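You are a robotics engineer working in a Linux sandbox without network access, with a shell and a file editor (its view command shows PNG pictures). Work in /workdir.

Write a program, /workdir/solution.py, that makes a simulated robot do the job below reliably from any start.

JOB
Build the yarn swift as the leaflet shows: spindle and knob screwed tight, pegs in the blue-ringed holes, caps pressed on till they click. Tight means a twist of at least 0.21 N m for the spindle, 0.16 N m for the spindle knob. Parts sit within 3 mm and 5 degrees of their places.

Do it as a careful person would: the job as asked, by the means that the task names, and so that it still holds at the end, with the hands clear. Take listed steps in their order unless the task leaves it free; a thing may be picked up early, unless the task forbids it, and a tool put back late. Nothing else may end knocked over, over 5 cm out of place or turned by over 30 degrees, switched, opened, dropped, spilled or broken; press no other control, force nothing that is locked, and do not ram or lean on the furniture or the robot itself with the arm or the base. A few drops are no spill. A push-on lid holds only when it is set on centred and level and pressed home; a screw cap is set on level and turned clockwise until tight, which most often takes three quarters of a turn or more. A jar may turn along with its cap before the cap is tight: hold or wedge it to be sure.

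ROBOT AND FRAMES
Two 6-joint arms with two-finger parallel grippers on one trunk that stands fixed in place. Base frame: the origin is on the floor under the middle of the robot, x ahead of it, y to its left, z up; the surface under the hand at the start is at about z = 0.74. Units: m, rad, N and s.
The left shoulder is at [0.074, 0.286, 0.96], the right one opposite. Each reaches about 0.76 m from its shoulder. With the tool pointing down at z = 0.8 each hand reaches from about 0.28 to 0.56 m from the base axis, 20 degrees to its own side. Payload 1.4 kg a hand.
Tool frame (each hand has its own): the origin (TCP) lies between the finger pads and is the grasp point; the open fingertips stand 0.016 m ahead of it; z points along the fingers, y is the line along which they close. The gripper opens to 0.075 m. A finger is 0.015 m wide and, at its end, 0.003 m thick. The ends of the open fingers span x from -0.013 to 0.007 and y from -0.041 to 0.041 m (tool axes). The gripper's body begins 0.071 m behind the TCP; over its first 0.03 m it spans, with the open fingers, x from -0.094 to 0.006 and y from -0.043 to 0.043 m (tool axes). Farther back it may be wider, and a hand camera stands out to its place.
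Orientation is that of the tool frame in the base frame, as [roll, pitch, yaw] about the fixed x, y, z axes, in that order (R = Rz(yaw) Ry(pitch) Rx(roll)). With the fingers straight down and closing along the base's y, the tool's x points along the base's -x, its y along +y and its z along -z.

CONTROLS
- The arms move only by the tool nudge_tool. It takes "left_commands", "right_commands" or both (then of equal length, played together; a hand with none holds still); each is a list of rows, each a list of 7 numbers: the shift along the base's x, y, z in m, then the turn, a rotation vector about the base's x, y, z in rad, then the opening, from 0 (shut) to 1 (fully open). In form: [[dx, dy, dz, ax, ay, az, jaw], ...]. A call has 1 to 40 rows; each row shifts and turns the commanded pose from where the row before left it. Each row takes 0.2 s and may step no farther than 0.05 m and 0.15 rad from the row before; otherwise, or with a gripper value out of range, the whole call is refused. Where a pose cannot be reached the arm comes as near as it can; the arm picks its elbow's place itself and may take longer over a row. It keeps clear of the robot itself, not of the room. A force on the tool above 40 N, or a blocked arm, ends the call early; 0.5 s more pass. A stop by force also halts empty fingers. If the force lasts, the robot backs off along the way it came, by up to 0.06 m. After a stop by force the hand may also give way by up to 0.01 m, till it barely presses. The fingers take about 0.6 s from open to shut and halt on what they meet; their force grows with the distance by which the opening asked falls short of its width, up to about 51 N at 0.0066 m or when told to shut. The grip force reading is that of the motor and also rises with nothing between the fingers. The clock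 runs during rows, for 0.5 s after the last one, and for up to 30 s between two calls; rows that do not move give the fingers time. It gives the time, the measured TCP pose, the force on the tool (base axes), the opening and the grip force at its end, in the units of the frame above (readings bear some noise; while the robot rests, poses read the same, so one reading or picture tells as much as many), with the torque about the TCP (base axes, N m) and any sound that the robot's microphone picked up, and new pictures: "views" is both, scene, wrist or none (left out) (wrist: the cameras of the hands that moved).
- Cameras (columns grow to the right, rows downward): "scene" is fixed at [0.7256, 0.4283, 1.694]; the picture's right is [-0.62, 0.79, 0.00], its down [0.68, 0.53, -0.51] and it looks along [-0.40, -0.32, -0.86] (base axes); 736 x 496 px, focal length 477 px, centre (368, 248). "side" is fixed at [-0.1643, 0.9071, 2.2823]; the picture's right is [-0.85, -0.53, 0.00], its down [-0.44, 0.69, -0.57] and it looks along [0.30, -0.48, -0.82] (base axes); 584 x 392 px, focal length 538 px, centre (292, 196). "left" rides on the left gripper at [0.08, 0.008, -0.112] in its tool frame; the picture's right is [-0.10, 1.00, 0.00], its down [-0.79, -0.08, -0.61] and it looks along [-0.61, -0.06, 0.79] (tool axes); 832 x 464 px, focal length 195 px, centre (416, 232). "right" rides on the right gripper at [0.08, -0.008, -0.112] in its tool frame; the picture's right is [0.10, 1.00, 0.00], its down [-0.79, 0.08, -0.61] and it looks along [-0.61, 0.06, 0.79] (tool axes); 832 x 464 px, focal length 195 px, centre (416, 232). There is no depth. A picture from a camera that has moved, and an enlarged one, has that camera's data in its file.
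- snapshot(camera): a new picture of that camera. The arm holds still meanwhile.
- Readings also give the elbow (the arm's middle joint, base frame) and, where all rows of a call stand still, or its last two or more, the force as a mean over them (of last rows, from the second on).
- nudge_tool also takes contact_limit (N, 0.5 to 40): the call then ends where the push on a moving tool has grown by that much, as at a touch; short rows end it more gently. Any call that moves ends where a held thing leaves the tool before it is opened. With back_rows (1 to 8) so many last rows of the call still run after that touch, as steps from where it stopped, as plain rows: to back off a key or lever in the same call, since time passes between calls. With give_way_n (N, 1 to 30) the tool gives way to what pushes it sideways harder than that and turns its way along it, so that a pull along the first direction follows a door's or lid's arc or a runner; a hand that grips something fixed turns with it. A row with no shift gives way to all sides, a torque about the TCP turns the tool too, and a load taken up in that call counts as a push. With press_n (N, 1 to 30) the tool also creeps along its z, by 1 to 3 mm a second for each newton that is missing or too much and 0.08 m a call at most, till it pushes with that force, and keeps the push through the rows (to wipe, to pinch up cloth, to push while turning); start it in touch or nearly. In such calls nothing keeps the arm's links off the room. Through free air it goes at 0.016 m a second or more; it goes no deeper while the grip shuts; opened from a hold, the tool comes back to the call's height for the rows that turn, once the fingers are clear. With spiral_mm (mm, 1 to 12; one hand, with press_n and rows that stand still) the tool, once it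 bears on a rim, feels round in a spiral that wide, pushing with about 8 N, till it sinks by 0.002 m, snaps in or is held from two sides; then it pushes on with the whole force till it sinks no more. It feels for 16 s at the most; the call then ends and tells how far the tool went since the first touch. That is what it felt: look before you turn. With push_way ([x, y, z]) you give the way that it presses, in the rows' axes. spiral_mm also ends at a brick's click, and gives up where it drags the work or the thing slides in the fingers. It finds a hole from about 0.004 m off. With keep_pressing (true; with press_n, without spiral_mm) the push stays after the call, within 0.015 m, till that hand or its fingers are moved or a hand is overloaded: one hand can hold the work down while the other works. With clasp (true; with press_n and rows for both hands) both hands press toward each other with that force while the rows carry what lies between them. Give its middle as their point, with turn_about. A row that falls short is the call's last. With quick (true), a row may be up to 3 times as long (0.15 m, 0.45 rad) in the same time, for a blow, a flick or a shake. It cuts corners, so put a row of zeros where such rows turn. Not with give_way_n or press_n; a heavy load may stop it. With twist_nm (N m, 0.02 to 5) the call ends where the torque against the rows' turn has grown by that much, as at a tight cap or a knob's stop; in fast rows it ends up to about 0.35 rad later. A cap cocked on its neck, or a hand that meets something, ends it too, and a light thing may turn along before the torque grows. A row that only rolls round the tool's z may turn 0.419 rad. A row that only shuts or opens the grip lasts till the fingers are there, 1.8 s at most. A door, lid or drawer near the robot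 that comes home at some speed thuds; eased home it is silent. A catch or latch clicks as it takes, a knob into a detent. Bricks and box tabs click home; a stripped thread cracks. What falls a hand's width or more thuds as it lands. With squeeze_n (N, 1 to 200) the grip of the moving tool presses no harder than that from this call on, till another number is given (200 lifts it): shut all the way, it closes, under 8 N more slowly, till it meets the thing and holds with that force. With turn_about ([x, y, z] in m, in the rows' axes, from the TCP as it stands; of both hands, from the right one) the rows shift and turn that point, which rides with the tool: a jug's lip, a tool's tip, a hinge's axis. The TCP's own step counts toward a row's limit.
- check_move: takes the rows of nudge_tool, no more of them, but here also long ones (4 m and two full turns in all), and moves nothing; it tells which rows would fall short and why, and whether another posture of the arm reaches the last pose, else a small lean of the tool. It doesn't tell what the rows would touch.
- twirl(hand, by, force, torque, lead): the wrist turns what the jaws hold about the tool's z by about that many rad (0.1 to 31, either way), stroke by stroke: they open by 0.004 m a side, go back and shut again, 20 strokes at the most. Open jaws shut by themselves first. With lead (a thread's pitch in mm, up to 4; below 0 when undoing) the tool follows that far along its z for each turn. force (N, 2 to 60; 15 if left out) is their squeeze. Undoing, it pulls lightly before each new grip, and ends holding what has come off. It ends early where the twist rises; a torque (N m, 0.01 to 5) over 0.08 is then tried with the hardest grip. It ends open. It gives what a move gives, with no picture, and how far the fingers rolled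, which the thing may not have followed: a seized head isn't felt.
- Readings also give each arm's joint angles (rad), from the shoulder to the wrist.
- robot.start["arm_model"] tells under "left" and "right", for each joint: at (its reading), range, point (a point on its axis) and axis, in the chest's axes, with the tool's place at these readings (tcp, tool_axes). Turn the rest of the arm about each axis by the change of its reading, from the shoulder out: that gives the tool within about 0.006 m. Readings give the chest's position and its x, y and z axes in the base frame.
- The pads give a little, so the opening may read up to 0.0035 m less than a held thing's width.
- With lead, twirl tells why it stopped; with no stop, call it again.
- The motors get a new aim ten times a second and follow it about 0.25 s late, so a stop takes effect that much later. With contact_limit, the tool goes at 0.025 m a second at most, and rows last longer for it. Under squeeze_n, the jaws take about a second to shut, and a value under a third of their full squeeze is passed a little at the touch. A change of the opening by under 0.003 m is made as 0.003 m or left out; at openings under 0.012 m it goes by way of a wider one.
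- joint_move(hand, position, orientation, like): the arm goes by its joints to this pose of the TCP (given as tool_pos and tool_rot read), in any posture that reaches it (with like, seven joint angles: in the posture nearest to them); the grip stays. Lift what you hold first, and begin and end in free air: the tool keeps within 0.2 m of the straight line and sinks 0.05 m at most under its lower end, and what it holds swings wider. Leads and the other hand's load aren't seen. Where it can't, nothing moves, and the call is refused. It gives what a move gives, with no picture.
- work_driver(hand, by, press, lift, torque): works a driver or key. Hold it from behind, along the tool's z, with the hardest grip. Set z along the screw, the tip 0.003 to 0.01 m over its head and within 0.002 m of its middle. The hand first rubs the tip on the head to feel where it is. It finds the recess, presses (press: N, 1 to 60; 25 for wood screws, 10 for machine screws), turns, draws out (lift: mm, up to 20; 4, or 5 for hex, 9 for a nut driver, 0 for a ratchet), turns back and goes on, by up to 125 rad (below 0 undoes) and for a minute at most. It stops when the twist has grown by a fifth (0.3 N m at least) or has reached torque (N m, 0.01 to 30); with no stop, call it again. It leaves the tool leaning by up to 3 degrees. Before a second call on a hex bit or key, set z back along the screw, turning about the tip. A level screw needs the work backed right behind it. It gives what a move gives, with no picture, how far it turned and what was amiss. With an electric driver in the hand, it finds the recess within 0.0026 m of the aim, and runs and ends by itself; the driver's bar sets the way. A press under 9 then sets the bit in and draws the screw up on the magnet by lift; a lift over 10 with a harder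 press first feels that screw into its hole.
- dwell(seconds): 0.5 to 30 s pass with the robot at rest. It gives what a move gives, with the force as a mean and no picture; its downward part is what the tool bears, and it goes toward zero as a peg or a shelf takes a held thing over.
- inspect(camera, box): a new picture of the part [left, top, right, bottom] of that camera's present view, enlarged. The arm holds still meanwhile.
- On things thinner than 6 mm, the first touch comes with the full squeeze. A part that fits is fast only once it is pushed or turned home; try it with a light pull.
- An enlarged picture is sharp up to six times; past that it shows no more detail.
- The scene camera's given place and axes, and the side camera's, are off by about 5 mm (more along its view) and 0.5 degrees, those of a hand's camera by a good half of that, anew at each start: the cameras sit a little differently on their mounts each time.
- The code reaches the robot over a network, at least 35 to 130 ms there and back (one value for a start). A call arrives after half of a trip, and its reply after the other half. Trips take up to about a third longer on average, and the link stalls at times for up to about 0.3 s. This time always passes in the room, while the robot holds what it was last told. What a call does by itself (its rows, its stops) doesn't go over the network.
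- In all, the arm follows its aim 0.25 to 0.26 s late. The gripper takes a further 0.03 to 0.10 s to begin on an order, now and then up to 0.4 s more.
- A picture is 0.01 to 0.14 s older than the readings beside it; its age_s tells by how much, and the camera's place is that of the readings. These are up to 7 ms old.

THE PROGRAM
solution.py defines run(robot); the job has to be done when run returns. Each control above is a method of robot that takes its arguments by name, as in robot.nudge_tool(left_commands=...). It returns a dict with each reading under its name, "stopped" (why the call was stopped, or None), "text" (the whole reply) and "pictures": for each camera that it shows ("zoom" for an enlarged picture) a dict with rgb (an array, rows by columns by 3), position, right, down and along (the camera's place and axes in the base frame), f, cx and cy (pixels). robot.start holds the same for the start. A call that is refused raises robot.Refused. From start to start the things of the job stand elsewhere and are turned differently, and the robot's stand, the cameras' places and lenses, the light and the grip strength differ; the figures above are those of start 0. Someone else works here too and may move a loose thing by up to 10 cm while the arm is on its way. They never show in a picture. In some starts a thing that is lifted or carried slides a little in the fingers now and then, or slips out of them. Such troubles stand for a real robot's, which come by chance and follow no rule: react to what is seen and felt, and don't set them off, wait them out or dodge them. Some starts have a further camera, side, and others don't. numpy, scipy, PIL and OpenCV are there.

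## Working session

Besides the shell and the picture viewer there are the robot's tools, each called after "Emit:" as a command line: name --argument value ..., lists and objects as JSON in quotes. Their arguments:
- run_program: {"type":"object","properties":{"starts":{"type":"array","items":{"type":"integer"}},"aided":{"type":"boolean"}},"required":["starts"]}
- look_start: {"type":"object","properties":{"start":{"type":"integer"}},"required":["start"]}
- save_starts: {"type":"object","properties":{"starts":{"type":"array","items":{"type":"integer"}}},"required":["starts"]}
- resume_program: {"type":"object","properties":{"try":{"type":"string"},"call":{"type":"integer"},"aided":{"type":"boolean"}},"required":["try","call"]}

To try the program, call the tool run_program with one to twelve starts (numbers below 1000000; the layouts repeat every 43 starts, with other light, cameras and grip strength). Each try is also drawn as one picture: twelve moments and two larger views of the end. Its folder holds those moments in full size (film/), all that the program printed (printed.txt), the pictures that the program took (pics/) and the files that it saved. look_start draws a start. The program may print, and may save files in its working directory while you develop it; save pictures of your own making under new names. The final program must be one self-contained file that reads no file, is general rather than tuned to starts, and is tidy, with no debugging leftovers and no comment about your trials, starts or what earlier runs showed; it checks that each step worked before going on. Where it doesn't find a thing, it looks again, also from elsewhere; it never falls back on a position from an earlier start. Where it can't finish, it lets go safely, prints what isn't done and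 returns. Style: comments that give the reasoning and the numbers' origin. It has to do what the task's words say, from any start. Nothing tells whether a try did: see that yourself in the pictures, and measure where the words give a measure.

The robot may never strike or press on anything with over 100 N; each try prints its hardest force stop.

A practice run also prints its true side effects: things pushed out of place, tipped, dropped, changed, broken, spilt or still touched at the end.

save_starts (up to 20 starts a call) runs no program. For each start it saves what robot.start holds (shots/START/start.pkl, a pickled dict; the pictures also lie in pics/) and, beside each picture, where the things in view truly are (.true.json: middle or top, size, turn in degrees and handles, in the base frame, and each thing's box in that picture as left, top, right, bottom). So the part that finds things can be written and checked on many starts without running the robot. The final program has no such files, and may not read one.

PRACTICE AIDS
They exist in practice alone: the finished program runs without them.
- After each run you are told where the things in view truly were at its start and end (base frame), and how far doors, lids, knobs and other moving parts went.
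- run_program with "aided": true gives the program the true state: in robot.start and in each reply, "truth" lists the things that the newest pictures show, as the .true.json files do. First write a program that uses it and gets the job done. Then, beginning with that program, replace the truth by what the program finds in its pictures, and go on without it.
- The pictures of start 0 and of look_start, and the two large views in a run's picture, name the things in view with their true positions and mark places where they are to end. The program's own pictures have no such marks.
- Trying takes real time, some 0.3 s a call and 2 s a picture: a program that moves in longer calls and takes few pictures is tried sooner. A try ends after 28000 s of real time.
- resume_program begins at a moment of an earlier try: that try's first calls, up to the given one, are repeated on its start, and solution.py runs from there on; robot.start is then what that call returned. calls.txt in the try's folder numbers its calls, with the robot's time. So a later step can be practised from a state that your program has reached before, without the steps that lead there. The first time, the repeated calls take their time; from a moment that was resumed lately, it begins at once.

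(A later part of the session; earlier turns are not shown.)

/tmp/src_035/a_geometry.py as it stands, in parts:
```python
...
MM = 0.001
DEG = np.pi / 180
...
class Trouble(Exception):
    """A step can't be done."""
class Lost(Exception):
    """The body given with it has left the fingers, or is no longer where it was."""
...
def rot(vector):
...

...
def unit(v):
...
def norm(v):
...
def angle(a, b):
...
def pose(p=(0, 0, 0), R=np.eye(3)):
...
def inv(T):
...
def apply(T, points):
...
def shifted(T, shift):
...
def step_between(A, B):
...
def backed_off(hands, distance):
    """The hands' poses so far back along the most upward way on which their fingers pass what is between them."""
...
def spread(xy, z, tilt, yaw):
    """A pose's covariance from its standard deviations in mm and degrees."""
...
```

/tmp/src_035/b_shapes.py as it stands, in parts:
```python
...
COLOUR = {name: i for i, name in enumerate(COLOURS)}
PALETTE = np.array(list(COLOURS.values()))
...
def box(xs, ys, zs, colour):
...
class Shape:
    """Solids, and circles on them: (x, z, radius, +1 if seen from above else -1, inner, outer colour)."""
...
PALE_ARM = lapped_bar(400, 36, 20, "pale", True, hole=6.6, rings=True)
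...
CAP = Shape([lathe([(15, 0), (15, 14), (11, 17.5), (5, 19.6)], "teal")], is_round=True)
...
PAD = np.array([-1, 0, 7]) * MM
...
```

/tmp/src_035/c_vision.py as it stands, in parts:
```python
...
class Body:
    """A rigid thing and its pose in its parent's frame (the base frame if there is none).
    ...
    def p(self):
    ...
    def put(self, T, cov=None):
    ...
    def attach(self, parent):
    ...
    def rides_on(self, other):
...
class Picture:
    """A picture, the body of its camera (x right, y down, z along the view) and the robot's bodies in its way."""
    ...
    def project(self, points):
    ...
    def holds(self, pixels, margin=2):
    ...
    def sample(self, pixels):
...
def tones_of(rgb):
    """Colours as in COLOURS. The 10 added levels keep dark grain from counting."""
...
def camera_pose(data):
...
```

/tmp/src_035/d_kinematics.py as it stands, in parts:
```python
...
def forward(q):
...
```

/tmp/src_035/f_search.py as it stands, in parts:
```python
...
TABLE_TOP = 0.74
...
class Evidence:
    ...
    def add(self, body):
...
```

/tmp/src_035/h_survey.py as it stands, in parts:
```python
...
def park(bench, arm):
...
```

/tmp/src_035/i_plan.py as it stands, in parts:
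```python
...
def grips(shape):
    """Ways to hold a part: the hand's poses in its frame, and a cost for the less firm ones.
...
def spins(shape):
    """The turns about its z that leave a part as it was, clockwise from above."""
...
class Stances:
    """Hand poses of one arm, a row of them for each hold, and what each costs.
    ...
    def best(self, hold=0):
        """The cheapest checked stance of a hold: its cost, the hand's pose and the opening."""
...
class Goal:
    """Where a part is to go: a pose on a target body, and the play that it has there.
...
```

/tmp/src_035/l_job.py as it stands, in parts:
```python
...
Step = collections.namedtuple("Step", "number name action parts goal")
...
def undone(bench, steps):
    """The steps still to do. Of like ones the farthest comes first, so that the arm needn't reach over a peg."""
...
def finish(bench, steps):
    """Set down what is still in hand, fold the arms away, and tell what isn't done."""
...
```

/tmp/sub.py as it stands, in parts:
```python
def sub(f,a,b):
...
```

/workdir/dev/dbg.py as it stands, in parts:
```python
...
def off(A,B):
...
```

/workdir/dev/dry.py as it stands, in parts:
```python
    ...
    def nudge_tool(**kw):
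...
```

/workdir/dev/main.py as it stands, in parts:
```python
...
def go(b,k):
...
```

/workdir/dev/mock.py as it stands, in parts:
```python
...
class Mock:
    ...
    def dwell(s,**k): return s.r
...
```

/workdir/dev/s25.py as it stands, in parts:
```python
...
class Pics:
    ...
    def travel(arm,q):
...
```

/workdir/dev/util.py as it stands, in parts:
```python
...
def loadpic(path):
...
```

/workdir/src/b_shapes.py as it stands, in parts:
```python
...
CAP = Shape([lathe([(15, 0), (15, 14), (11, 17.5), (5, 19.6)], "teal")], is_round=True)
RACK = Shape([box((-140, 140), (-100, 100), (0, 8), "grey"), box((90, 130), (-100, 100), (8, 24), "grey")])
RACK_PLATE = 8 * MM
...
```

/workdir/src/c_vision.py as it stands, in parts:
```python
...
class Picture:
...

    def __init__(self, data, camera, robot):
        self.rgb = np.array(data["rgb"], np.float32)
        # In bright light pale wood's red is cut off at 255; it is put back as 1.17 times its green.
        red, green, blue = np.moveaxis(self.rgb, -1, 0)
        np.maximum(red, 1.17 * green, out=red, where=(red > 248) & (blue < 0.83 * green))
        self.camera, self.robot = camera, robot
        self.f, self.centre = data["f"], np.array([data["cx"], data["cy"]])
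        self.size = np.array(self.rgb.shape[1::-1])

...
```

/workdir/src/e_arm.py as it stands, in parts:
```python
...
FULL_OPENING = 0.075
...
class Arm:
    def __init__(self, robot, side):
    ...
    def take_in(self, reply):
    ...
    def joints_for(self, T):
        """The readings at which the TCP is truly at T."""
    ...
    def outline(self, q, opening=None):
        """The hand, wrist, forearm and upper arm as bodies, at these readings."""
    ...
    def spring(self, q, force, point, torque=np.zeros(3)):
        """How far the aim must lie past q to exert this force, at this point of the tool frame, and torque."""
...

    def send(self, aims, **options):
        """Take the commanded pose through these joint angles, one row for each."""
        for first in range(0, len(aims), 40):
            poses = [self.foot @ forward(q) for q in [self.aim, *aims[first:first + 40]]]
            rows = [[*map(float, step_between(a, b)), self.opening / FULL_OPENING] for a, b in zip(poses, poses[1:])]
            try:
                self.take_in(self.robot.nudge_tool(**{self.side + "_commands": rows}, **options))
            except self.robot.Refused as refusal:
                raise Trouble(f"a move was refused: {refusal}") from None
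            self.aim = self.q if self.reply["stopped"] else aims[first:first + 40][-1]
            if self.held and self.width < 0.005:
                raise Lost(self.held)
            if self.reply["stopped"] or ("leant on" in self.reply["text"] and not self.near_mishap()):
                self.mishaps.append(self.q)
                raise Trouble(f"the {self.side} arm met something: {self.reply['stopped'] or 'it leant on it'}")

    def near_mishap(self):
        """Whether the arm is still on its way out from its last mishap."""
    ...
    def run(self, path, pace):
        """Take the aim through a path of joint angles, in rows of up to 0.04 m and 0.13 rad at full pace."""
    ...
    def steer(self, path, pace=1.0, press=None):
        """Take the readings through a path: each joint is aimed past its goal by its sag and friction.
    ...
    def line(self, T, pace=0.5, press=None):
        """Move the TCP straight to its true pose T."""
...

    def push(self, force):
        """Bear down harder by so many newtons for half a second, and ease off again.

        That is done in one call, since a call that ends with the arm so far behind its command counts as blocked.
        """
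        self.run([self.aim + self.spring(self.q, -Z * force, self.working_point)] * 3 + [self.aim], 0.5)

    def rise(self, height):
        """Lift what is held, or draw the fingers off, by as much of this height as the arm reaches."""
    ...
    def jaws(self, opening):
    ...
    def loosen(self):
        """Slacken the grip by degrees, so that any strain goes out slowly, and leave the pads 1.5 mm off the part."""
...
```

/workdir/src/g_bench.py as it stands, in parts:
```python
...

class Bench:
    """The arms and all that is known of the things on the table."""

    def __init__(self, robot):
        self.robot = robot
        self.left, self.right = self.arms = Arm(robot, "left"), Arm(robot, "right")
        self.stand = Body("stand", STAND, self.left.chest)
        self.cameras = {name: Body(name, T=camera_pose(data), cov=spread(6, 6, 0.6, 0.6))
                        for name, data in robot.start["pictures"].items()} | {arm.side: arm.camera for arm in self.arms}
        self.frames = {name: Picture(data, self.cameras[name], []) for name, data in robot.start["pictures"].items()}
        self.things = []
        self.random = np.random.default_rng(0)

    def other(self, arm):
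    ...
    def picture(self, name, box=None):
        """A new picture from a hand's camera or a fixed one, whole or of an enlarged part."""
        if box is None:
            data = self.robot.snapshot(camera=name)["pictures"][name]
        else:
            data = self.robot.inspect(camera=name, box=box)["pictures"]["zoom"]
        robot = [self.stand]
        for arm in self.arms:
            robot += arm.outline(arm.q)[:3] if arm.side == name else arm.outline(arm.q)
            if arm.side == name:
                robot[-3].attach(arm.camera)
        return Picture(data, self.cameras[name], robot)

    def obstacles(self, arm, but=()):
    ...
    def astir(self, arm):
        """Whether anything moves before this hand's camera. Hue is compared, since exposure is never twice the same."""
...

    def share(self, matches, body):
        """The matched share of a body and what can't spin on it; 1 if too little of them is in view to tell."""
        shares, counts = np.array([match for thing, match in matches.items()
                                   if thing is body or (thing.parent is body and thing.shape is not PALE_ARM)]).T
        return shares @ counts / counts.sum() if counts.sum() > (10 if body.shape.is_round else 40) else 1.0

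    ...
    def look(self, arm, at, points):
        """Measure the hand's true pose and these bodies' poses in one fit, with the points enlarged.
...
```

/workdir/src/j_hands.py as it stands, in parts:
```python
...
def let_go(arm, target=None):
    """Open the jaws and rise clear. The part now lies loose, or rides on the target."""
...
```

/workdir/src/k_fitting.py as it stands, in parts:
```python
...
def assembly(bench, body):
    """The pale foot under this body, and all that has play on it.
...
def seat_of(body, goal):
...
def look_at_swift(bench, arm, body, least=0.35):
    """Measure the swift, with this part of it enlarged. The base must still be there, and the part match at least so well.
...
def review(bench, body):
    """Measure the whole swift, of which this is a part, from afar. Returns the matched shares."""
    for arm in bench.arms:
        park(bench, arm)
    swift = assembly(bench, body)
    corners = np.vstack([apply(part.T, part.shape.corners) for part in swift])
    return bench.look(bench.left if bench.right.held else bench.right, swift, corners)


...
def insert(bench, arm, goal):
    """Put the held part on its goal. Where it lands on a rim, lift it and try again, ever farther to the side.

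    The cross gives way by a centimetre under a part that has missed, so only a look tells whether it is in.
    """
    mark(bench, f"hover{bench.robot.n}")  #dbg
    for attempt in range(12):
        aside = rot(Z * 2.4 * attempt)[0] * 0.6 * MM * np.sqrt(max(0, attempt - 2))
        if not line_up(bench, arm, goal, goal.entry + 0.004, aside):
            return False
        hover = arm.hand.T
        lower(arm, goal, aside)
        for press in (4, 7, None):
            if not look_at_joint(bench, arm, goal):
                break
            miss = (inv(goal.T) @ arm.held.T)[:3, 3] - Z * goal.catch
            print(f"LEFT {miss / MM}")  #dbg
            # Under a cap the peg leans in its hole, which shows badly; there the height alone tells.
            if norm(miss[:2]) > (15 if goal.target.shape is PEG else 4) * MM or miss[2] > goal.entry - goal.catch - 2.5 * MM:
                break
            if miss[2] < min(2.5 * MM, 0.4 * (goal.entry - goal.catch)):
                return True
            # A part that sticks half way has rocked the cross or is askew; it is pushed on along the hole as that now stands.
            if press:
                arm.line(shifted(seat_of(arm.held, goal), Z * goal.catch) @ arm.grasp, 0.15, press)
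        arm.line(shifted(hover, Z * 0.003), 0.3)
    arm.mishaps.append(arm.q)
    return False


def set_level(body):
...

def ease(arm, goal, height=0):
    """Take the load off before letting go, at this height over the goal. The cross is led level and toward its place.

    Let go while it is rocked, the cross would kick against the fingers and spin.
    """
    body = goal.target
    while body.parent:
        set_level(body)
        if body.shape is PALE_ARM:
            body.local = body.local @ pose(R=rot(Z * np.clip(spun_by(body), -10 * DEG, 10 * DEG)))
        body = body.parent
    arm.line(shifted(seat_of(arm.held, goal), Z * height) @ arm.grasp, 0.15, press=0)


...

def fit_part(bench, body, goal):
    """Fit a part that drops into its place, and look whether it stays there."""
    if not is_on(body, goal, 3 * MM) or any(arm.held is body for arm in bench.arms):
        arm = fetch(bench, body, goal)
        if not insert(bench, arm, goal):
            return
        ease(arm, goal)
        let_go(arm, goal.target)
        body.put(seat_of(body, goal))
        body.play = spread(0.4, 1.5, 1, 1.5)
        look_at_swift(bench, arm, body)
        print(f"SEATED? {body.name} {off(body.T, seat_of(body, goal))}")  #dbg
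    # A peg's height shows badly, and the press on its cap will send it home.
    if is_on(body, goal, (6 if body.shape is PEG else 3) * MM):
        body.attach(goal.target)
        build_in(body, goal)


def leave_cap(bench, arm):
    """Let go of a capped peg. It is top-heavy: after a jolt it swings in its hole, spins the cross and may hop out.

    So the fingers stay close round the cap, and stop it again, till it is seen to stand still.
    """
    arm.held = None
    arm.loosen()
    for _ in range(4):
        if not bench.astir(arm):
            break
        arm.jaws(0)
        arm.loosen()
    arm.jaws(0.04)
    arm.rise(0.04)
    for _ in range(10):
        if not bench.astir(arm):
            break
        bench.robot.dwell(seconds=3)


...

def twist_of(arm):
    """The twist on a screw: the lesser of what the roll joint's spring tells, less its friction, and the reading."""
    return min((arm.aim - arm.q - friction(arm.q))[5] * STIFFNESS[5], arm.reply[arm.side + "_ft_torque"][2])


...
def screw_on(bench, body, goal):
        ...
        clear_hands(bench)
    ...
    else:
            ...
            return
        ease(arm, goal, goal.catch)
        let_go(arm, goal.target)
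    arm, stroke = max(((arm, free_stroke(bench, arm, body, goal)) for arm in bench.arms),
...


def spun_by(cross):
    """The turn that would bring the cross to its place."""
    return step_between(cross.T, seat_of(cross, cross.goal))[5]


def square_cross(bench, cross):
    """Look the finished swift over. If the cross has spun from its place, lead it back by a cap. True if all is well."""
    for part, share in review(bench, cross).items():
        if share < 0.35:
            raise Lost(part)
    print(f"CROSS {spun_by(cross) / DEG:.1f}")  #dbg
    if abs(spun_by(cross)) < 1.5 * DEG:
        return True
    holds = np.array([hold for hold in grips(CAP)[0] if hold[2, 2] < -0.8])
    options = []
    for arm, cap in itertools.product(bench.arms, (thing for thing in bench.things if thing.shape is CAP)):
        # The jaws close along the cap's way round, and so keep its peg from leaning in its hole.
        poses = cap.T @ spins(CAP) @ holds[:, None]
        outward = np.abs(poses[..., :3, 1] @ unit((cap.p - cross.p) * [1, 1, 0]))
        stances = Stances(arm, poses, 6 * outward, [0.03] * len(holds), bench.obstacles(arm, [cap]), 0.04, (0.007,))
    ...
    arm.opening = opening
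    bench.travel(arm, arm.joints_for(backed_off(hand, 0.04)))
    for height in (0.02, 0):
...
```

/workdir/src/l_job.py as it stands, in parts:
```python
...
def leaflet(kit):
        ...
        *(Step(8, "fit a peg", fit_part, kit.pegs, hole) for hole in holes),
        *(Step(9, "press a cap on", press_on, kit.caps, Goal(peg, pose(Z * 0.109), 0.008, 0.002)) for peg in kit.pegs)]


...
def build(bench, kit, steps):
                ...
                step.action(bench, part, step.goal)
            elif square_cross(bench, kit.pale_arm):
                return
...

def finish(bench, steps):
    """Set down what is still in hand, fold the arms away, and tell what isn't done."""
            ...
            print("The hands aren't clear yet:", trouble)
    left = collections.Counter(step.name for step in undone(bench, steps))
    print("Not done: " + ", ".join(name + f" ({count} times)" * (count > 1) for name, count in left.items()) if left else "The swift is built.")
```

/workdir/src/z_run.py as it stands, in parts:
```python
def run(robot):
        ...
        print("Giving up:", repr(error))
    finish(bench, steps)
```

View /tmp/s25.png

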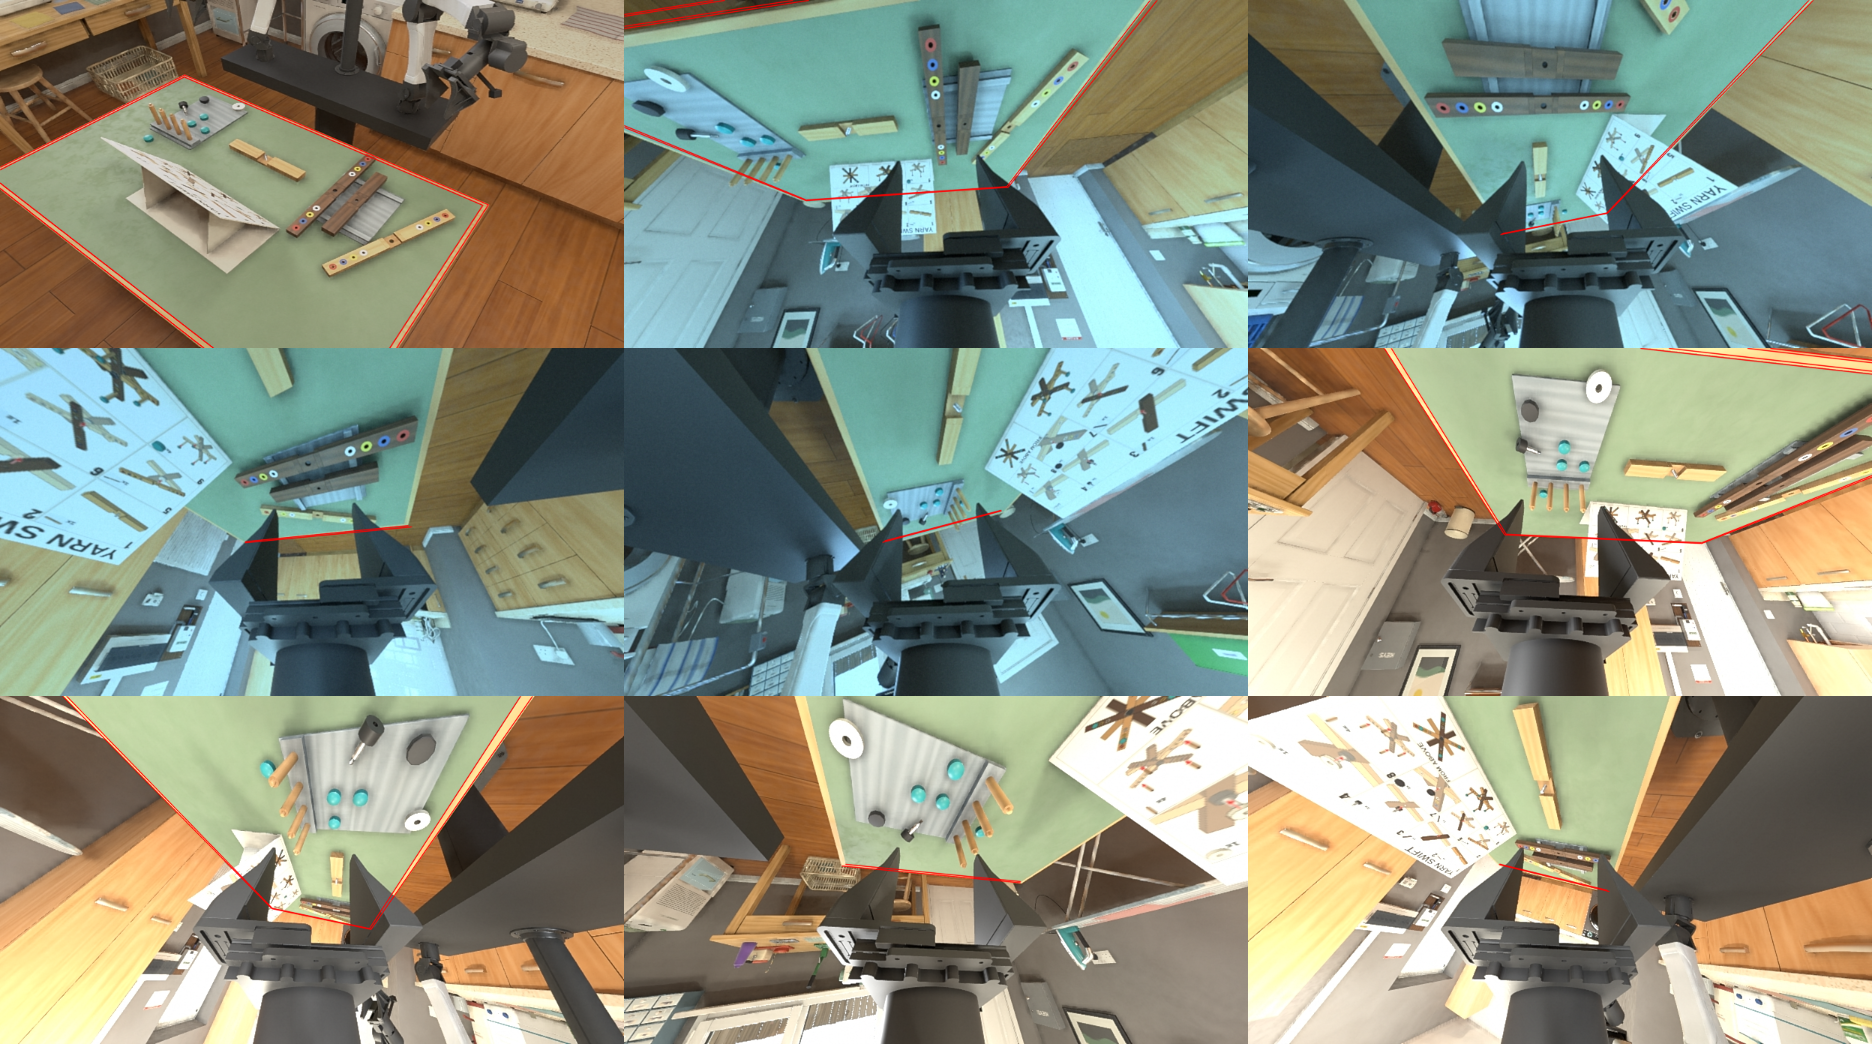

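```bash
cd /workdir/dev; export OMP_NUM_THREADS=1; cat > cast.py <<'E'
exec(open('/workdir/dev/lib.py').read())
def cast(f):
    data=loadpic(f); p=Picture(data,Body('c',T=camera_pose(data)),[])
    grid=np.stack(np.meshgrid(np.arange(.3,.9,.01),np.arange(-.55,.55,.01),TABLE_TOP),-1)[:,:,0]
    px=p.project(grid); t=tones_of(p.sample(px))[p.holds(px)]
    g=t[:,2]-t[:,1]; h=np.median(t[g>np.median(g)],0)
    return (h-[0,*PALETTE[0,1:]])
seen=set()
for d in sorted(glob.glob('/workdir/runs/0*_start*'))[::-1]:
    n=int(d.split('start')[1])
    if n in seen or len(glob.glob(d+'/pics/*.png'))<12 or d.split('/')[-1][:3] not in('039','035','034','033','032','031','030','012'): continue
    seen.add(n); o=f'{d[-11:]:12}'
    for c in('scene','left','right'):
        fs=sorted(glob.glob(d+f'/pics/0[0-2]*_{c}.png'))[:3]
        o+=' | '+' '.join('%.1f %5.2f %5.2f,'%tuple(cast(f)) for f in fs[:1 if c=='scene' else 3])
    print(o)
E
python3 cast.py; cat /tmp/cb/r15.txt | cut -c1-150
```

```text
039_start27  | 5.2  0.06  0.03, | 5.2  0.01  0.01, 5.2 -0.00  0.01, 5.2  0.00  0.00, | 5.2  0.02  0.01, 5.2  0.01  0.01, 5.1  0.01  0.01,
039_start26  | 4.9 -0.05 -0.02, | 5.0  0.01  0.01, 5.0  0.01  0.02, 5.1  0.02 -0.00, | 5.0 -0.05 -0.03, 5.0 -0.05 -0.03, 5.0 -0.05 -0.03,
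039_start25  | 5.0  0.01  0.03, | 5.2 -0.32 -0.14, 5.1 -0.32 -0.14, 5.1 -0.32 -0.15, | 5.3  0.01  0.04, 5.3  0.01  0.04, 5.3  0.01  0.04,
039_start24  | 5.2 -0.00  0.03, | 5.1  0.11  0.10, 5.0  0.10  0.10, 5.1  0.10  0.10, | 5.3 -0.02  0.01, 5.3 -0.03  0.02, 5.2 -0.02  0.02,
039_start23  | 5.0 -0.04  0.00, | 5.0 -0.02 -0.00, 5.1 -0.02 -0.00, 5.0 -0.00 -0.02, | 5.0 -0.01  0.03, 5.1 -0.02  0.03, 4.9 -0.02  0.03,
039_start22  | 5.1  0.05  0.07, | 5.0  0.03  0.06, 5.0  0.02  0.06, 5.0  0.03  0.05, | 5.2 -0.01  0.02, 5.1 -0.02  0.03, 5.2 -0.02  0.02,
039_start21  | 5.4 -0.04 -0.09, | 5.4 -0.04 -0.07, 5.3 -0.04 -0.06, 5.4 -0.04 -0.07, | 5.3  0.01 -0.05, 5.2 -0.01 -0.04, 5.3 -0.00 -0.05,
039_start20  | 5.3 -0.01  0.00, | 5.1  0.07  0.04, 5.2  0.07  0.04, 5.2  0.07  0.03, | 5.3 -0.01 -0.03, 5.2 -0.02 -0.03, 5.3 -0.02 -0.03,
/035_start9  | 5.2 -0.04 -0.04, | 5.1  0.01 -0.02, 5.0  0.01 -0.02, 5.0  0.01 -0.04, | 5.1  0.02 -0.01, 5.2  0.01 -0.00, 5.1  0.01 -0.00,
/035_start5  | 5.3  0.02  0.02, | 5.3  0.05  0.03, 5.3  0.05  0.03, 5.4  0.05  0.02, | 5.3  0.03  0.02, 5.3  0.02  0.03, 5.4  0.02  0.02,
/035_start4  | 5.3 -0.01 -0.03, | 5.1  0.01 -0.03, 5.1  0.00 -0.02, 5.2  0.01 -0.03, | 5.3  0.01 -0.06, 5.2 -0.00 -0.05, 5.2 -0.00 -0.05,
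/035_start2  | 5.2 -0.03  0.01, | 5.3  0.03  0.06, 5.3  0.03  0.07, 5.3  0.03  0.06, | 5.2 -0.03  0.01, 5.1 -0.04  0.01, 5.0 -0.04  0.02,
035_start19  | 5.2  0.01 -0.03, | 5.2  0.13  0.04, 5.2  0.13  0.04, 5.3  0.13  0.03, | 5.3 -0.04 -0.06, 5.2 -0.05 -0.06, 5.1 -0.05 -0.05,
035_start14  | 5.1  0.00  0.01, | 5.1 -0.02  0.00, 5.0 -0.02  0.00, 5.2 -0.01 -0.00, | 5.1 -0.01 -0.01, 5.1 -0.02 -0.01, 5.0 -0.02 -0.01,
035_start11  | 5.3 -0.01 -0.01, | 5.0 -0.01  0.01, 5.1 -0.02  0.01, 5.2 -0.01  0.00, | 5.1 -0.01 -0.01, 5.1 -0.01 -0.00, 5.0 -0.01 -0.00,
035_start10  | 5.1  0.04  0.01, | 5.1  0.02  0.01, 5.1  0.02  0.02, 5.1  0.02  0.00, | 5.1  0.01  0.00, 5.0  0.01  0.00, 5.1  0.01 -0.00,
/032_start7  | 5.2 -0.03 -0.02, | 5.3 -0.05 -0.04, 5.2 -0.05 -0.04, 5.3 -0.04 -0.05, | 5.4  0.03 -0.01, 5.3  0.02 -0.00, 5.3  0.02 -0.00,
/032_start3  | 5.2 -0.02 -0.02, | 5.1  0.00 -0.01, 5.0 -0.01 -0.01, 5.1  0.00 -0.03, | 5.2 -0.01 -0.03, 5.1 -0.02 -0.03, 5.1 -0.01 -0.03,
032_start17  | 5.2 -0.03  0.01, | 5.2  0.01  0.05, 5.1  0.01  0.05, 5.1  0.01  0.05, | 5.3  0.01  0.05, 5.3  0.00  0.06, 5.2  0.00  0.06,
032_start13  | 5.1  0.01 -0.01, | 5.2  0.03  0.01, 5.3  0.03  0.01, 5.3  0.03  0.01, | 5.2  0.06  0.00, 5.2  0.06  0.01, 5.2  0.06  0.00,
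032_start12  | 5.2 -0.01 -0.00, | 5.1 -0.05 -0.02, 5.1 -0.05 -0.03, 5.2 -0.03 -0.04, | 5.2  0.00  0.01, 5.1 -0.00  0.01, 5.1 -0.00  0.02,
/032_start0  | 5.2  0.03  0.01, | 5.0  0.06  0.05, 5.1  0.05  0.05, 5.1  0.06  0.03, | 5.2  0.01  0.02, 5.2  0.00  0.02, 5.1  0.00  0.02,
/031_start6  |  |  | 
/012_start8  | 5.2  0.01 -0.01, | 5.1 -0.01 -0.03, 5.2 -0.01 -0.03, 5.1 -0.01 -0.03, | 5.1 -0.02 -0.03, 5.1 -0.02 -0.03, 5.1 -0.02 -0.03,
012_start16  | 5.1 -0.06 -0.06, | 5.2 -0.04 -0.05, 5.1 -0.05 -0.05, 5.1 -0.04 -0.06, | 5.2 -0.04 -0.06, 5.2 -0.04 -0.06, 5.2 -0.04 -0.06,
/012_start1  | 5.1 -0.01  0.00, | 5.1 -0.02 -0.00, 5.0 -0.02  0.00, 5.2 -0.02 -0.01, | 5.1 -0.01 -0.02, 5.1 -0.02 -0.01, 5.1 -0.01 -0.01,
20 708 l s sh 0.85 cap  -3.4 peg   0.1 pad [ 2.94 -0.72 11.69] | s sh 0.88 cap  -2.1 peg   0.8 pad [ 3.   -0.81 11.76]
20 756 r l sh 0.88 cap  -0.4 peg   0.2 pad [ 0.72 -0.1   7.63] | l sh 0.91 cap  -0.5 peg   0.1 pad [ 0.83 -0.15  7.48]
20 805 r s sh 0.95 cap  -1.9 peg   0.2 pad [ 1.08 -0.23  7.31] | s sh 0.91 cap  -1.7 peg   0.6 pad [ 1.17 -0.23  7.35]
20 868 r s sh 0.98 cap  -1.3 peg   0.8 pad [ 0.28 -0.34  6.46] | s sh 0.98 cap  -0.6 peg   1.3 pad [ 0.21 -0.42  6.96]
21 780 r s sh 0.93 cap  -5.1 peg  -0.0 pad [0.08 0.58 9.75] | s sh 0.99 cap  -2.0 peg   0.2 pad [-0.13  0.39  9.95]
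21 828 r l sh 0.94 cap  -0.6 peg   0.5 pad [1.67 0.2  6.77] | s sh 0.95 cap  -1.4 peg  -0.3 pad [1.69 0.08 6.44]
21 933 r s sh 0.98 cap  -2.7 peg   1.6 pad [-1.31  0.22  8.85] | s sh 0.97 cap  -2.6 peg   1.3 pad [-0.91  0.24  8.42]
21 980 r s sh 0.76 cap  -3.3 peg   0.7 pad [-0.43 -0.42  7.02] | s sh 0.84 cap  -2.3 peg   0.3 pad [0.26 0.04 6.62]
22 745 r s sh 0.95 cap  -1.3 peg  -0.5 pad [-0.42  0.77 11.99] | s sh 0.96 cap  -2.5 peg   0.4 pad [-0.68  0.88 12.56]
22 815 r s sh 0.69 cap  -0.7 peg   1.3 pad [-4.52  0.04 10.24] | s sh 0.57 cap  -0.6 peg   0.2 pad [-4.33 -0.1   9.75]
22 866 r l sh 0.97 cap  -3.8 peg  -0.6 pad [ 1.99 -0.15 10.72] | l sh 0.92 cap  -1.8 peg  -0.2 pad [ 2.19 -0.14 10.42]
```

```bash
cd /workdir; cp -r src /tmp/src_before_planA; cat /tmp/sub.py; grep -h -B1 "heard: snap" runs/03[2-9]*/printed.txt | grep "heard: snap" | grep -v "^press\|press [0-9]" | cut -c1-200 | head; cat > /tmp/ed1.py <<'E'
exec(open('/tmp/sub.py').read())
# ---- white balance
sub('c_vision', '''    def __init__(self, data, camera, robot):
        self.rgb = np.array(data["rgb"], np.float32)
        # In bright light pale wood's red is cut off at 255; it is put back as 1.17 times its green.
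        red, green, blue = np.moveaxis(self.rgb, -1, 0)
        np.maximum(red, 1.17 * green, out=red, where=(red > 248) & (blue < 0.83 * green))
''', '''    def __init__(self, data, camera, robot, cast=np.zeros(3)):
        # The camera's colour cast is taken out, but what is burnt out stays white.
        raw = np.array(data["rgb"], np.float32)
        self.rgb = raw * np.exp(-np.float32(cast) * np.clip((255 - raw.min(2, keepdims=True)) / 50, 0, 1))
        # In bright light pale wood's red is cut off at 255; it is put back as 1.17 times its green.
        red, green, blue = np.moveaxis(self.rgb, -1, 0)
        np.maximum(red, 1.17 * green, out=red, where=(raw[..., 0] > 248) & (blue < 0.83 * green))
''')
sub('g_bench', '''class Bench:
''', '''def cast_of(data):
    """A camera's colour cast, as logs of red, green and blue. The greener half of what lies ahead of the robot is the mat."""
    picture = Picture(data, Body("camera", T=camera_pose(data)), [])
    pixels = picture.project(np.stack(np.meshgrid(np.arange(0.3, 0.9, 0.01), np.arange(-0.55, 0.55, 0.01), TABLE_TOP), -1)[:, :, 0])
    _, redder, greener = (tones_of(picture.sample(pixels))[picture.holds(pixels)] - PALETTE[COLOUR["mat"]]).T
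    if len(redder) < 500:
        return np.zeros(3)
    mat = greener - redder >= np.median(greener - redder)
    cast = np.array([np.median(redder[mat]), 0, -np.median(greener[mat])])
    return cast - cast.mean()


class Bench:
''')
sub('g_bench', '''        self.things = []
        self.random''', '''        self.casts = {name: cast_of(data) for name, data in robot.start["pictures"].items()}
        self.things = []
        self.random''')
sub('g_bench', '''        return Picture(data, self.cameras[name], robot)
''', '''        return Picture(data, self.cameras[name], robot, self.casts[name])
''')
sub('g_bench', '''    def share(self, matches, body):''', '''    def wait_till_still(self, arm):
        for _ in range(10):
            if not self.astir(arm):
                break
            self.robot.dwell(seconds=3)

    def share(self, matches, body):''')
# ---- driving both arms
sub('e_arm', '''    def send(self, aims, **options):
        """Take the commanded pose through these joint angles, one row for each."""
        for first in range(0, len(aims), 40):
            poses = [self.foot @ forward(q) for q in [self.aim, *aims[first:first + 40]]]
            rows = [[*map(float, step_between(a, b)), self.opening / FULL_OPENING] for a, b in zip(poses, poses[1:])]
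            try:
                self.take_in(self.robot.nudge_tool(**{self.side + "_commands": rows}, **options))
            except self.robot.Refused as refusal:
                raise Trouble(f"a move was refused: {refusal}") from None
            self.aim = self.q if self.reply["stopped"] else aims[first:first + 40][-1]
            if self.held and self.width < 0.005:
                raise Lost(self.held)
            if self.reply["stopped"] or ("leant on" in self.reply["text"] and not self.near_mishap()):
                self.mishaps.append(self.q)
                raise Trouble(f"the {self.side} arm met something: {self.reply['stopped'] or 'it leant on it'}")
''', '''    def rows(self, aims):
        """The rows that take the commanded pose through these joint angles."""
        poses = [self.foot @ forward(q) for q in [self.aim, *aims]]
        return [[*map(float, step_between(a, b)), self.opening / FULL_OPENING] for a, b in zip(poses, poses[1:])]

    def send(self, aims, **options):
        for first in range(0, len(aims), 40):
            drive(self.robot, {self: aims[first:first + 40]}, **options)
''')
sub('e_arm', '''    def push(self, force):
        """Bear down harder by so many newtons for half a second, and ease off again.

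        That is done in one call, since a call that ends with the arm so far behind its command counts as blocked.
        """
        self.run([self.aim + self.spring(self.q, -Z * force, self.working_point)] * 3 + [self.aim], 0.5)

''', '')
s=open('/workdir/src/e_arm.py').read()
s+='''

def drive(robot, aims, **options):
    """Take one arm through its aims, or both at once, and check what has come of it."""
    try:
        reply = robot.nudge_tool(**{arm.side + "_commands": arm.rows(path) for arm, path in aims.items()}, **options)
    except robot.Refused as refusal:
        raise Trouble(f"a move was refused: {refusal}") from None
    for arm, path in aims.items():
        arm.take_in(reply)
        arm.aim = arm.q if reply["stopped"] else path[-1]
    for arm in aims:
        if arm.held and arm.width < 0.005:
            raise Lost(arm.held)
        if reply["stopped"] or ("leant on" in reply["text"] and not arm.near_mishap()):
            arm.mishaps.append(arm.q)
            raise Trouble(f"the {arm.side} arm met something: {reply['stopped'] or 'it leant on it'}")
'''
open('/workdir/src/e_arm.py','w').write(s)
# ---- fitting
sub('k_fitting', '''    for arm in bench.arms:
        park(bench, arm)
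    swift = assembly(bench, body)
    corners = np.vstack([apply(part.T, part.shape.corners) for part in swift])
    return bench.look(bench.left if bench.right.held else bench.right, swift, corners)
''', '''    for arm in bench.arms:
        park(bench, arm)
    arm, swift = bench.left if bench.right.held else bench.right, assembly(bench, body)
    bench.wait_till_still(arm)
    return bench.look(arm, swift, np.vstack([apply(part.T, part.shape.corners) for part in swift]))
''')
sub('k_fitting', '''        arm.line(shifted(hover, Z * 0.003), 0.3)
''', '''        arm.line(shifted(hover, Z * 0.003), 0.08)
''')
sub('k_fitting', '''def ease(arm, goal, height=0):
    """Take the load off before letting go, at this height over the goal. The cross is led level and toward its place.

    Let go while it is rocked, the cross would kick against the fingers and spin.
    """
    body = goal.target
    while body.parent:
        set_level(body)
        if body.shape is PALE_ARM:
            body.local = body.local @ pose(R=rot(Z * np.clip(spun_by(body), -10 * DEG, 10 * DEG)))
        body = body.parent
    arm.line(shifted(seat_of(arm.held, goal), Z * height) @ arm.grasp, 0.15, press=0)
''', '''def spun_by(cross):
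    """The turn that would bring the cross to its place."""
    return step_between(cross.T, seat_of(cross, cross.goal))[5]


def set_right(body):
    """Take a built-in part and all under it to be level, and the cross to be up to 15 degrees nearer its place."""
    while body.parent:
        set_level(body)
        if body.shape is PALE_ARM:
            body.local = body.local @ pose(R=rot(Z * np.clip(spun_by(body), -15 * DEG, 15 * DEG)))
        body = body.parent


def ease(arm, goal):
    """Take the load off before letting go. Let go while it is rocked, the cross would kick against the fingers and spin."""
    set_right(goal.target)
    arm.line(shifted(seat_of(arm.held, goal), Z * goal.catch) @ arm.grasp, 0.08, press=0)
''')
sub('k_fitting', '''        ease(arm, goal)
        let_go(arm, goal.target)
        body.put(seat_of(body, goal))''', '''        ease(arm, goal)
        if any(thing.shape is CAP and thing.rides_on(body) for thing in bench.things):
            body.attach(goal.target)
            leave_cap(bench, arm)
        else:
            let_go(arm, goal.target)
        body.put(seat_of(body, goal))''')
sub('k_fitting', '''        ease(arm, goal, goal.catch)
''', '''        ease(arm, goal)
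''')
s=open('/workdir/src/k_fitting.py').read()
a=s.index('def leave_cap'); b=s.index('def twist_of'); c=s.index('def spun_by',b)
leave='''def leave_cap(bench, arm):
    """Let go of a capped peg. It is top-heavy: after a jolt it swings in its hole, spins the cross and may hop out.

    So the fingers stay close round it, and stop it again, till it is seen to stand still.
    """
    arm.held = None
    arm.loosen()
    for _ in range(4):
        if not bench.astir(arm):
            break
        arm.jaws(0)
        arm.loosen()
    arm.jaws(0.04)
    arm.rise(0.04)
    bench.wait_till_still(arm)


'''
tail='''# ---------------------------------------------------------------- working on the caps that sit on their pegs

CapGrip = collections.namedtuple("CapGrip", "cost arm cap hand opening")


def cap_grip(bench, arm, cap, obstacles=()):
    """The best way for this arm to take hold of a cap on its peg, clear of these further obstacles."""
    holds = np.array([hold for hold in grips(CAP)[0] if hold[2, 2] < -0.7])
    poses = cap.T @ spins(CAP) @ holds[:, None]
    # Jaws that close along the cap's way round keep its peg from leaning when they turn the cross.
    outward = np.abs(poses[..., :3, 1] @ unit((cap.p - cap.parent.parent.p) * [1, 1, 0]))
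    stances = Stances(arm, poses, 3 * outward, [CAP_WIDTH] * len(holds), [*bench.obstacles(arm, [cap]), *obstacles], 0.04, (0.007,))
    cost, hand, opening = min((stances.best(hold) for hold in range(len(holds))), key=lambda best: best[0])
    return CapGrip(cost, arm, cap, hand, opening)


def take_cap(bench, way):
    """Shut the fingers on a cap as planned. Returns the hand's pose in the cap's frame."""
    cost, arm, cap, hand, arm.opening = way
    if cost == np.inf:
        raise Trouble("the caps are out of reach")
    bench.travel(arm, arm.joints_for(backed_off(shifted(hand, Z * 0), 0.04)))
    hold = inv(pose(cap.p)) @ hand
    for height in (0.02, 0):
        look_at_swift(bench, arm, cap.parent if cap.play is None else cap)
        arm.line(backed_off(pose(cap.p) @ hold, height))
    if norm(arm.hand.p - cap.p - hold[:3, 3]) > 1 * MM:
        arm.line(pose(cap.p) @ hold)
    print(f"at cap {off(arm.hand.T, pose(cap.p) @ hold)}", end=" ")  #dbg
    arm.jaws(0)
    print(f"width {arm.width / MM:.1f}")  #dbg
    if abs(arm.width - CAP_WIDTH) > 0.005:
        raise Trouble("the fingers missed the cap")
    return inv(cap.T) @ arm.hand.T


def lead_and_leave(bench, arm, cap, hold):
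    """Lead the cross level and to its place by this cap, slowly, and let go."""
    set_right(cap.parent)
    arm.line(cap.T @ hold, 0.08, press=0)
    print(f"led {off(arm.hand.T, cap.T @ hold)}", end=" ")  #dbg
    leave_cap(bench, arm)


def bear_down(bench, arms, force):
    """Press with so many newtons a hand for half a second, and ease off again.

    That is done in one call, since a call that ends with an arm so far behind its command counts as blocked.
    """
    shares = np.r_[1:7, 6, 6, 5:-1:-1][:, None] / 6
    drive(bench.robot, {arm: arm.aim + shares * arm.spring(arm.q, -Z * force, PAD) for arm in arms})


def press_home(bench, cap):
    """Press a loose cap down, ever harder, till it is heard to snap.

    Pressed alone it would rock the cross by 4 degrees and set the capped pegs swinging. So the other hand
    presses the opposite cap at the same time, if it can get there.
    """
    review(bench, cap)
    opposite, = (thing for thing in bench.things if thing.shape is CAP and thing is not cap and thing.parent.parent is cap.parent.parent)
    teams = []
    for arm in bench.arms:
        first = cap_grip(bench, arm, cap)
        teams += [[first], [first, cap_grip(bench, bench.other(arm), opposite, arm.outline(arm.joints_for(first.hand)))]]
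    team = min(teams, key=lambda team: sum(way.cost for way in team) + 100 * (len(team) < 2))
    print("team", [(way.arm.side[0], round(way.cost, 1).item(), round(angle(way.hand[:3, 2], -Z) / DEG)) for way in team])  #dbg
    holds = [take_cap(bench, way) for way in team]
    loose, listener = [way.cap for way in team if way.cap.play is not None], team[0].arm
    listener.sounds = ""
    try:
        for force in (18, 22, 26):
            if listener.sounds.count("snap") < len(loose):
                bear_down(bench, [way.arm for way in team], force)
                print(f"press {force}", *(off(way.arm.hand.T, way.cap.T @ hold) for way, hold in zip(team, holds)))  #dbg
    finally:
        for snapped in loose[:listener.sounds.count("snap")]:
            snapped.local, snapped.play = shifted(snapped.local, -Z * SNAP), None
    for way in team[:-1]:
        way.arm.steer([way.arm.q], press=0)
        leave_cap(bench, way.arm)
    lead_and_leave(bench, team[-1].arm, team[-1].cap, holds[-1])


def square_cross(bench, cross):
    """Look the finished swift over. If the cross has spun from its place, lead it back by a cap. True if all is well."""
    for part, share in review(bench, cross).items():
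        if share < 0.35:
            raise Lost(part)
    print(f"CROSS {spun_by(cross) / DEG:.1f}")  #dbg
    if abs(spun_by(cross)) < 1.5 * DEG:
        return True
    way = min((cap_grip(bench, arm, cap) for arm in bench.arms for cap in bench.things if cap.shape is CAP), key=lambda way: way.cost)
    lead_and_leave(bench, way.arm, way.cap, take_cap(bench, way))
    return False
'''
head=s[:a]; mid=s[b:c]
i=head.index('def fit_part')
s=head[:i]+leave+head[i:]+mid+tail
s=s.replace('backed_off(shifted(hand, Z * 0), 0.04)','backed_off(hand, 0.04)')
open('/workdir/src/k_fitting.py','w').write(s)
sub('b_shapes', '''RACK = Shape([box((-140, 140)''', '''CAP_WIDTH = 2 * CAP.high[0]
# A cap that is dropped onto its peg stands so much higher than one that has snapped home.
SNAP = 2 * MM
RACK = Shape([box((-140, 140)''')
sub('l_job', '''        *(Step(9, "press a cap on", press_on, kit.caps, Goal(peg, pose(Z * 0.109), 0.008, 0.002)) for peg in kit.pegs)]
''', '''        *(Step(9, "set a cap on", fit_part, kit.caps, Goal(peg, pose(Z * (0.109 + SNAP)), 0.006, play=spread(0.2, 0.5, 0.3, 1)))
          for peg in kit.pegs)]


def loose_caps(kit):
    """The caps that are yet to be pressed home, which takes away their play."""
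    return [cap for cap in kit.caps if cap.goal is None or cap.play is not None]
''')
sub('l_job', '''            elif square_cross(''', '''            elif loose_caps(kit):
                press_home(bench, loose_caps(kit)[0])
            elif square_cross(''')
sub('l_job', 'def finish(bench, steps):', 'def finish(bench, kit, steps):')
sub('l_job', '''    left = collections.Counter(step.name for step in undone(bench, steps))
''', '''    left = collections.Counter([step.name for step in undone(bench, steps)] + ["press a cap home"] * len(loose_caps(kit)))
''')
sub('z_run', 'finish(bench, steps)', 'finish(bench, kit, steps)')
E
python3 /tmp/ed1.py; cat /tmp/cb/r15.txt | tail -22 | cut -c1-150; tail -1 /tmp/cb/r14.7.txt
```

```text
def sub(f,a,b):
    f='/workdir/src/'+f+'.py' if '/' not in f else f
    s=open(f).read(); assert s.count(a)==1,(f,a,s.count(a)); open(f,'w').write(s.replace(a,b))
   ! nudge_tool 779 None heard: snap
   ! nudge_tool 781 None heard: snap
   ! nudge_tool 779 None heard: snap
20 708 l s sh 0.85 cap  -3.4 peg   0.1 pad [ 2.94 -0.72 11.69] | s sh 0.88 cap  -2.1 peg   0.8 pad [ 3.   -0.81 11.76]
20 756 r l sh 0.88 cap  -0.4 peg   0.2 pad [ 0.72 -0.1   7.63] | l sh 0.91 cap  -0.5 peg   0.1 pad [ 0.83 -0.15  7.48]
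20 805 r s sh 0.95 cap  -1.9 peg   0.2 pad [ 1.08 -0.23  7.31] | s sh 0.91 cap  -1.7 peg   0.6 pad [ 1.17 -0.23  7.35]
20 868 r s sh 0.98 cap  -1.3 peg   0.8 pad [ 0.28 -0.34  6.46] | s sh 0.98 cap  -0.6 peg   1.3 pad [ 0.21 -0.42  6.96]
21 780 r s sh 0.93 cap  -5.1 peg  -0.0 pad [0.08 0.58 9.75] | s sh 0.99 cap  -2.0 peg   0.2 pad [-0.13  0.39  9.95]
21 828 r l sh 0.94 cap  -0.6 peg   0.5 pad [1.67 0.2  6.77] | s sh 0.95 cap  -1.4 peg  -0.3 pad [1.69 0.08 6.44]
21 933 r s sh 0.98 cap  -2.7 peg   1.6 pad [-1.31  0.22  8.85] | s sh 0.97 cap  -2.6 peg   1.3 pad [-0.91  0.24  8.42]
21 980 r s sh 0.76 cap  -3.3 peg   0.7 pad [-0.43 -0.42  7.02] | s sh 0.84 cap  -2.3 peg   0.3 pad [0.26 0.04 6.62]
22 745 r s sh 0.95 cap  -1.3 peg  -0.5 pad [-0.42  0.77 11.99] | s sh 0.96 cap  -2.5 peg   0.4 pad [-0.68  0.88 12.56]
22 815 r s sh 0.69 cap  -0.7 peg   1.3 pad [-4.52  0.04 10.24] | s sh 0.57 cap  -0.6 peg   0.2 pad [-4.33 -0.1   9.75]
22 866 r l sh 0.97 cap  -3.8 peg  -0.6 pad [ 1.99 -0.15 10.72] | l sh 0.92 cap  -1.8 peg  -0.2 pad [ 2.19 -0.14 10.42]
22 921 r s sh 0.64 cap  -3.0 peg   0.8 pad [-1.47 -0.54  8.2 ] | s sh 0.67 cap  -1.1 peg   0.8 pad [-1.39 -0.5   8.32]
23 760 r l sh 0.99 cap  -3.7 peg   4.9 pad [-0.84 -0.53  6.52] | l sh 0.99 cap  -3.0 peg   5.3 pad [-0.76 -0.41  6.89]
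23 808 r s sh 0.85 cap  -4.1 peg   1.0 pad [ 0.14 -0.28  8.18] | s sh 0.83 cap  -3.1 peg   1.8 pad [ 0.25 -0.28  8.09]
23 854 r l sh 0.88 cap  -1.6 peg   0.2 pad [ 1.26 -0.18  7.55] | l sh 0.91 cap  -0.9 peg   1.0 pad [ 1.03 -0.14  8.06]
Traceback (most recent call last):
  File "/workdir/dev/capbias.py", line 25, in <module>
    view=unit(a.held.p-a.camera.p); m=re.search(r'<(\w) ([\d.]+)',out.getvalue()); sh=re.search(r'cap ([\d.]+)/',out.getvalue())
              ^^^^^^^^
AttributeError: 'NoneType' object has no attribute 'p'
AttributeError: 'NoneType' object has no attribute 'p'
```

```bash
cd /workdir; for r in 14.7 14.4; do echo $r; cut -c1-150 /tmp/cb/r$r.txt | head -16; done; ps aux | grep capbias | head -3
```

```text
14.7
20 708 l s sh 0.83 cap  -2.6 peg  -0.0 pad [ 3.26 -0.62 11.68] | s sh 0.83 cap  -1.1 peg   0.6 pad [ 3.26 -0.65 11.79]
20 756 r l sh 0.91 cap   0.7 peg  -0.1 pad [ 0.78 -0.17  7.78] | l sh 0.89 cap   1.0 peg  -0.4 pad [ 1.06 -0.14  7.39]
20 805 r s sh 0.92 cap  -0.8 peg   0.1 pad [ 1.2  -0.27  7.29] | s sh 0.92 cap  -0.2 peg   0.1 pad [ 1.33 -0.33  7.33]
20 868 r s sh 0.96 cap   0.2 peg   0.4 pad [ 0.43 -0.35  6.41] | s sh 0.86 cap   1.1 peg   0.8 pad [ 0.54 -0.37  6.84]
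21 780 r s sh 0.94 cap  -3.3 peg  -0.2 pad [0.15 0.31 9.74] | s sh 0.97 cap  -1.2 peg  -0.0 pad [-0.03  0.11  9.92]
21 828 r l sh 0.86 cap  -1.2 peg  -0.0 pad [ 1.86 -0.1   6.58] | s sh 0.91 cap  -1.3 peg  -0.3 pad [ 1.89 -0.23  6.38]
21 933 r s sh 0.96 cap  -1.9 peg   1.4 pad [-1.39  0.57  8.98] | s sh 0.96 cap  -1.7 peg   1.2 pad [-0.85  0.14  8.54]
21 980 r s sh 0.64 cap  -2.3 peg   0.5 pad [-0.15 -0.38  7.2 ] | s sh 0.80 cap  -1.0 peg   0.1 pad [ 0.63 -0.27  6.4 ]
22 745 r s sh 0.91 cap  -1.1 peg  -0.4 pad [-0.49  0.44 12.27] | s sh 0.97 cap  -1.8 peg   0.2 pad [-0.67  0.52 12.56]
22 815 r s sh 0.66 cap   0.9 peg   1.5 pad [-4.02 -0.03 10.01] | s sh 0.56 cap   0.7 peg   0.1 pad [-3.91 -0.09  9.79]
22 866 r l sh 0.81 cap  -5.7 peg  -1.0 pad [ 1.9   0.35 10.87] | l sh 0.90 cap  -3.5 peg  -0.6 pad [ 2.14  0.49 10.55]
22 921 r s sh 0.60 cap  -2.9 peg   0.7 pad [-1.23 -0.69  8.39] | s sh 0.62 cap  -0.4 peg   0.9 pad [-1.15 -0.62  8.37]
23 760 r l sh 0.99 cap  -2.0 peg   4.9 pad [-0.81 -0.36  6.78] | l sh 0.99 cap  -1.2 peg   5.2 pad [-0.79 -0.26  7.04]
23 808 r s sh 0.82 cap  -3.4 peg   0.9 pad [ 0.48 -0.37  8.15] | s sh 0.82 cap  -2.2 peg   1.5 pad [ 0.33 -0.35  8.49]
23 854 r l sh 0.87 cap   0.1 peg  -0.0 pad [ 1.66 -0.2   7.23] | l sh 0.90 cap   0.8 peg   1.1 pad [ 1.52 -0.14  7.58]
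Traceback (most recent call last):
14.4
20 708 l s sh 0.76 cap  -1.4 peg  -0.0 pad [ 3.16 -0.65 11.86] | s sh 0.79 cap   0.2 peg   0.5 pad [ 3.21 -0.74 11.99]
20 756 r l sh 0.85 cap   2.5 peg  -0.2 pad [ 0.78 -0.09  7.92] | l sh 0.81 cap   2.1 peg  -0.6 pad [ 1.07 -0.16  7.5 ]
20 805 r s sh 0.89 cap   0.6 peg  -0.3 pad [ 1.34 -0.32  7.31] | s sh 0.87 cap   1.6 peg  -0.2 pad [ 1.3  -0.35  7.54]
20 868 r s sh 0.71 cap   0.4 peg   0.4 pad [ 0.47 -0.09  6.67] | s sh 0.84 cap   2.7 peg   0.7 pad [ 0.69 -0.2   7.19]
21 780 r s sh 0.86 cap  -3.3 peg  -0.2 pad [0.02 0.14 9.97] | s sh 0.97 cap  -0.5 peg  -0.0 pad [-0.14  0.16 10.22]
21 828 r l sh 0.79 cap  -1.1 peg  -0.2 pad [1.68 0.29 6.62] | s sh 0.83 cap  -2.3 peg  -0.5 pad [ 2.15 -0.13  6.11]
21 933 r s sh 0.83 cap  -1.1 peg   1.3 pad [-1.52  0.37  9.26] | s sh 0.80 cap  -1.5 peg   1.2 pad [-0.9   0.33  8.82]
21 980 r s sh 0.66 cap  -1.2 peg  -0.1 pad [ 0.43 -0.5   6.66] | s sh 0.78 cap   0.4 peg  -0.2 pad [ 1.12 -0.42  6.01]
22 745 r s sh 0.98 cap  -1.0 peg  -0.5 pad [-0.57  0.22 12.35] | s sh 0.97 cap  -1.2 peg  -0.3 pad [-0.59  0.36 12.48]
22 815 r s sh 0.51 cap  -1.6 peg   1.4 pad [-3.81 -0.08 10.48] | s sh 0.48 cap  -3.4 peg   0.2 pad [-3.53  0.   10.13]
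22 866 r l sh 0.82 cap  -4.3 peg  -0.5 pad [ 1.47 -0.09 11.48] | l sh 0.83 cap  -3.1 peg  -0.7 pad [ 2.04  0.22 10.65]
22 921 r s sh 0.56 cap  -1.0 peg   0.6 pad [-0.89 -0.75  8.22] | s sh 0.56 cap   0.1 peg   0.8 pad [-0.68 -0.75  7.92]
23 760 r l sh 0.89 cap  -0.5 peg   4.6 pad [-0.68 -0.35  6.74] | l sh 0.96 cap   0.5 peg   5.1 pad [-0.77 -0.28  7.07]
agent    11723  0.0  0.0   4320  2600 ?        S    00:51   0:00 grep capbias
```

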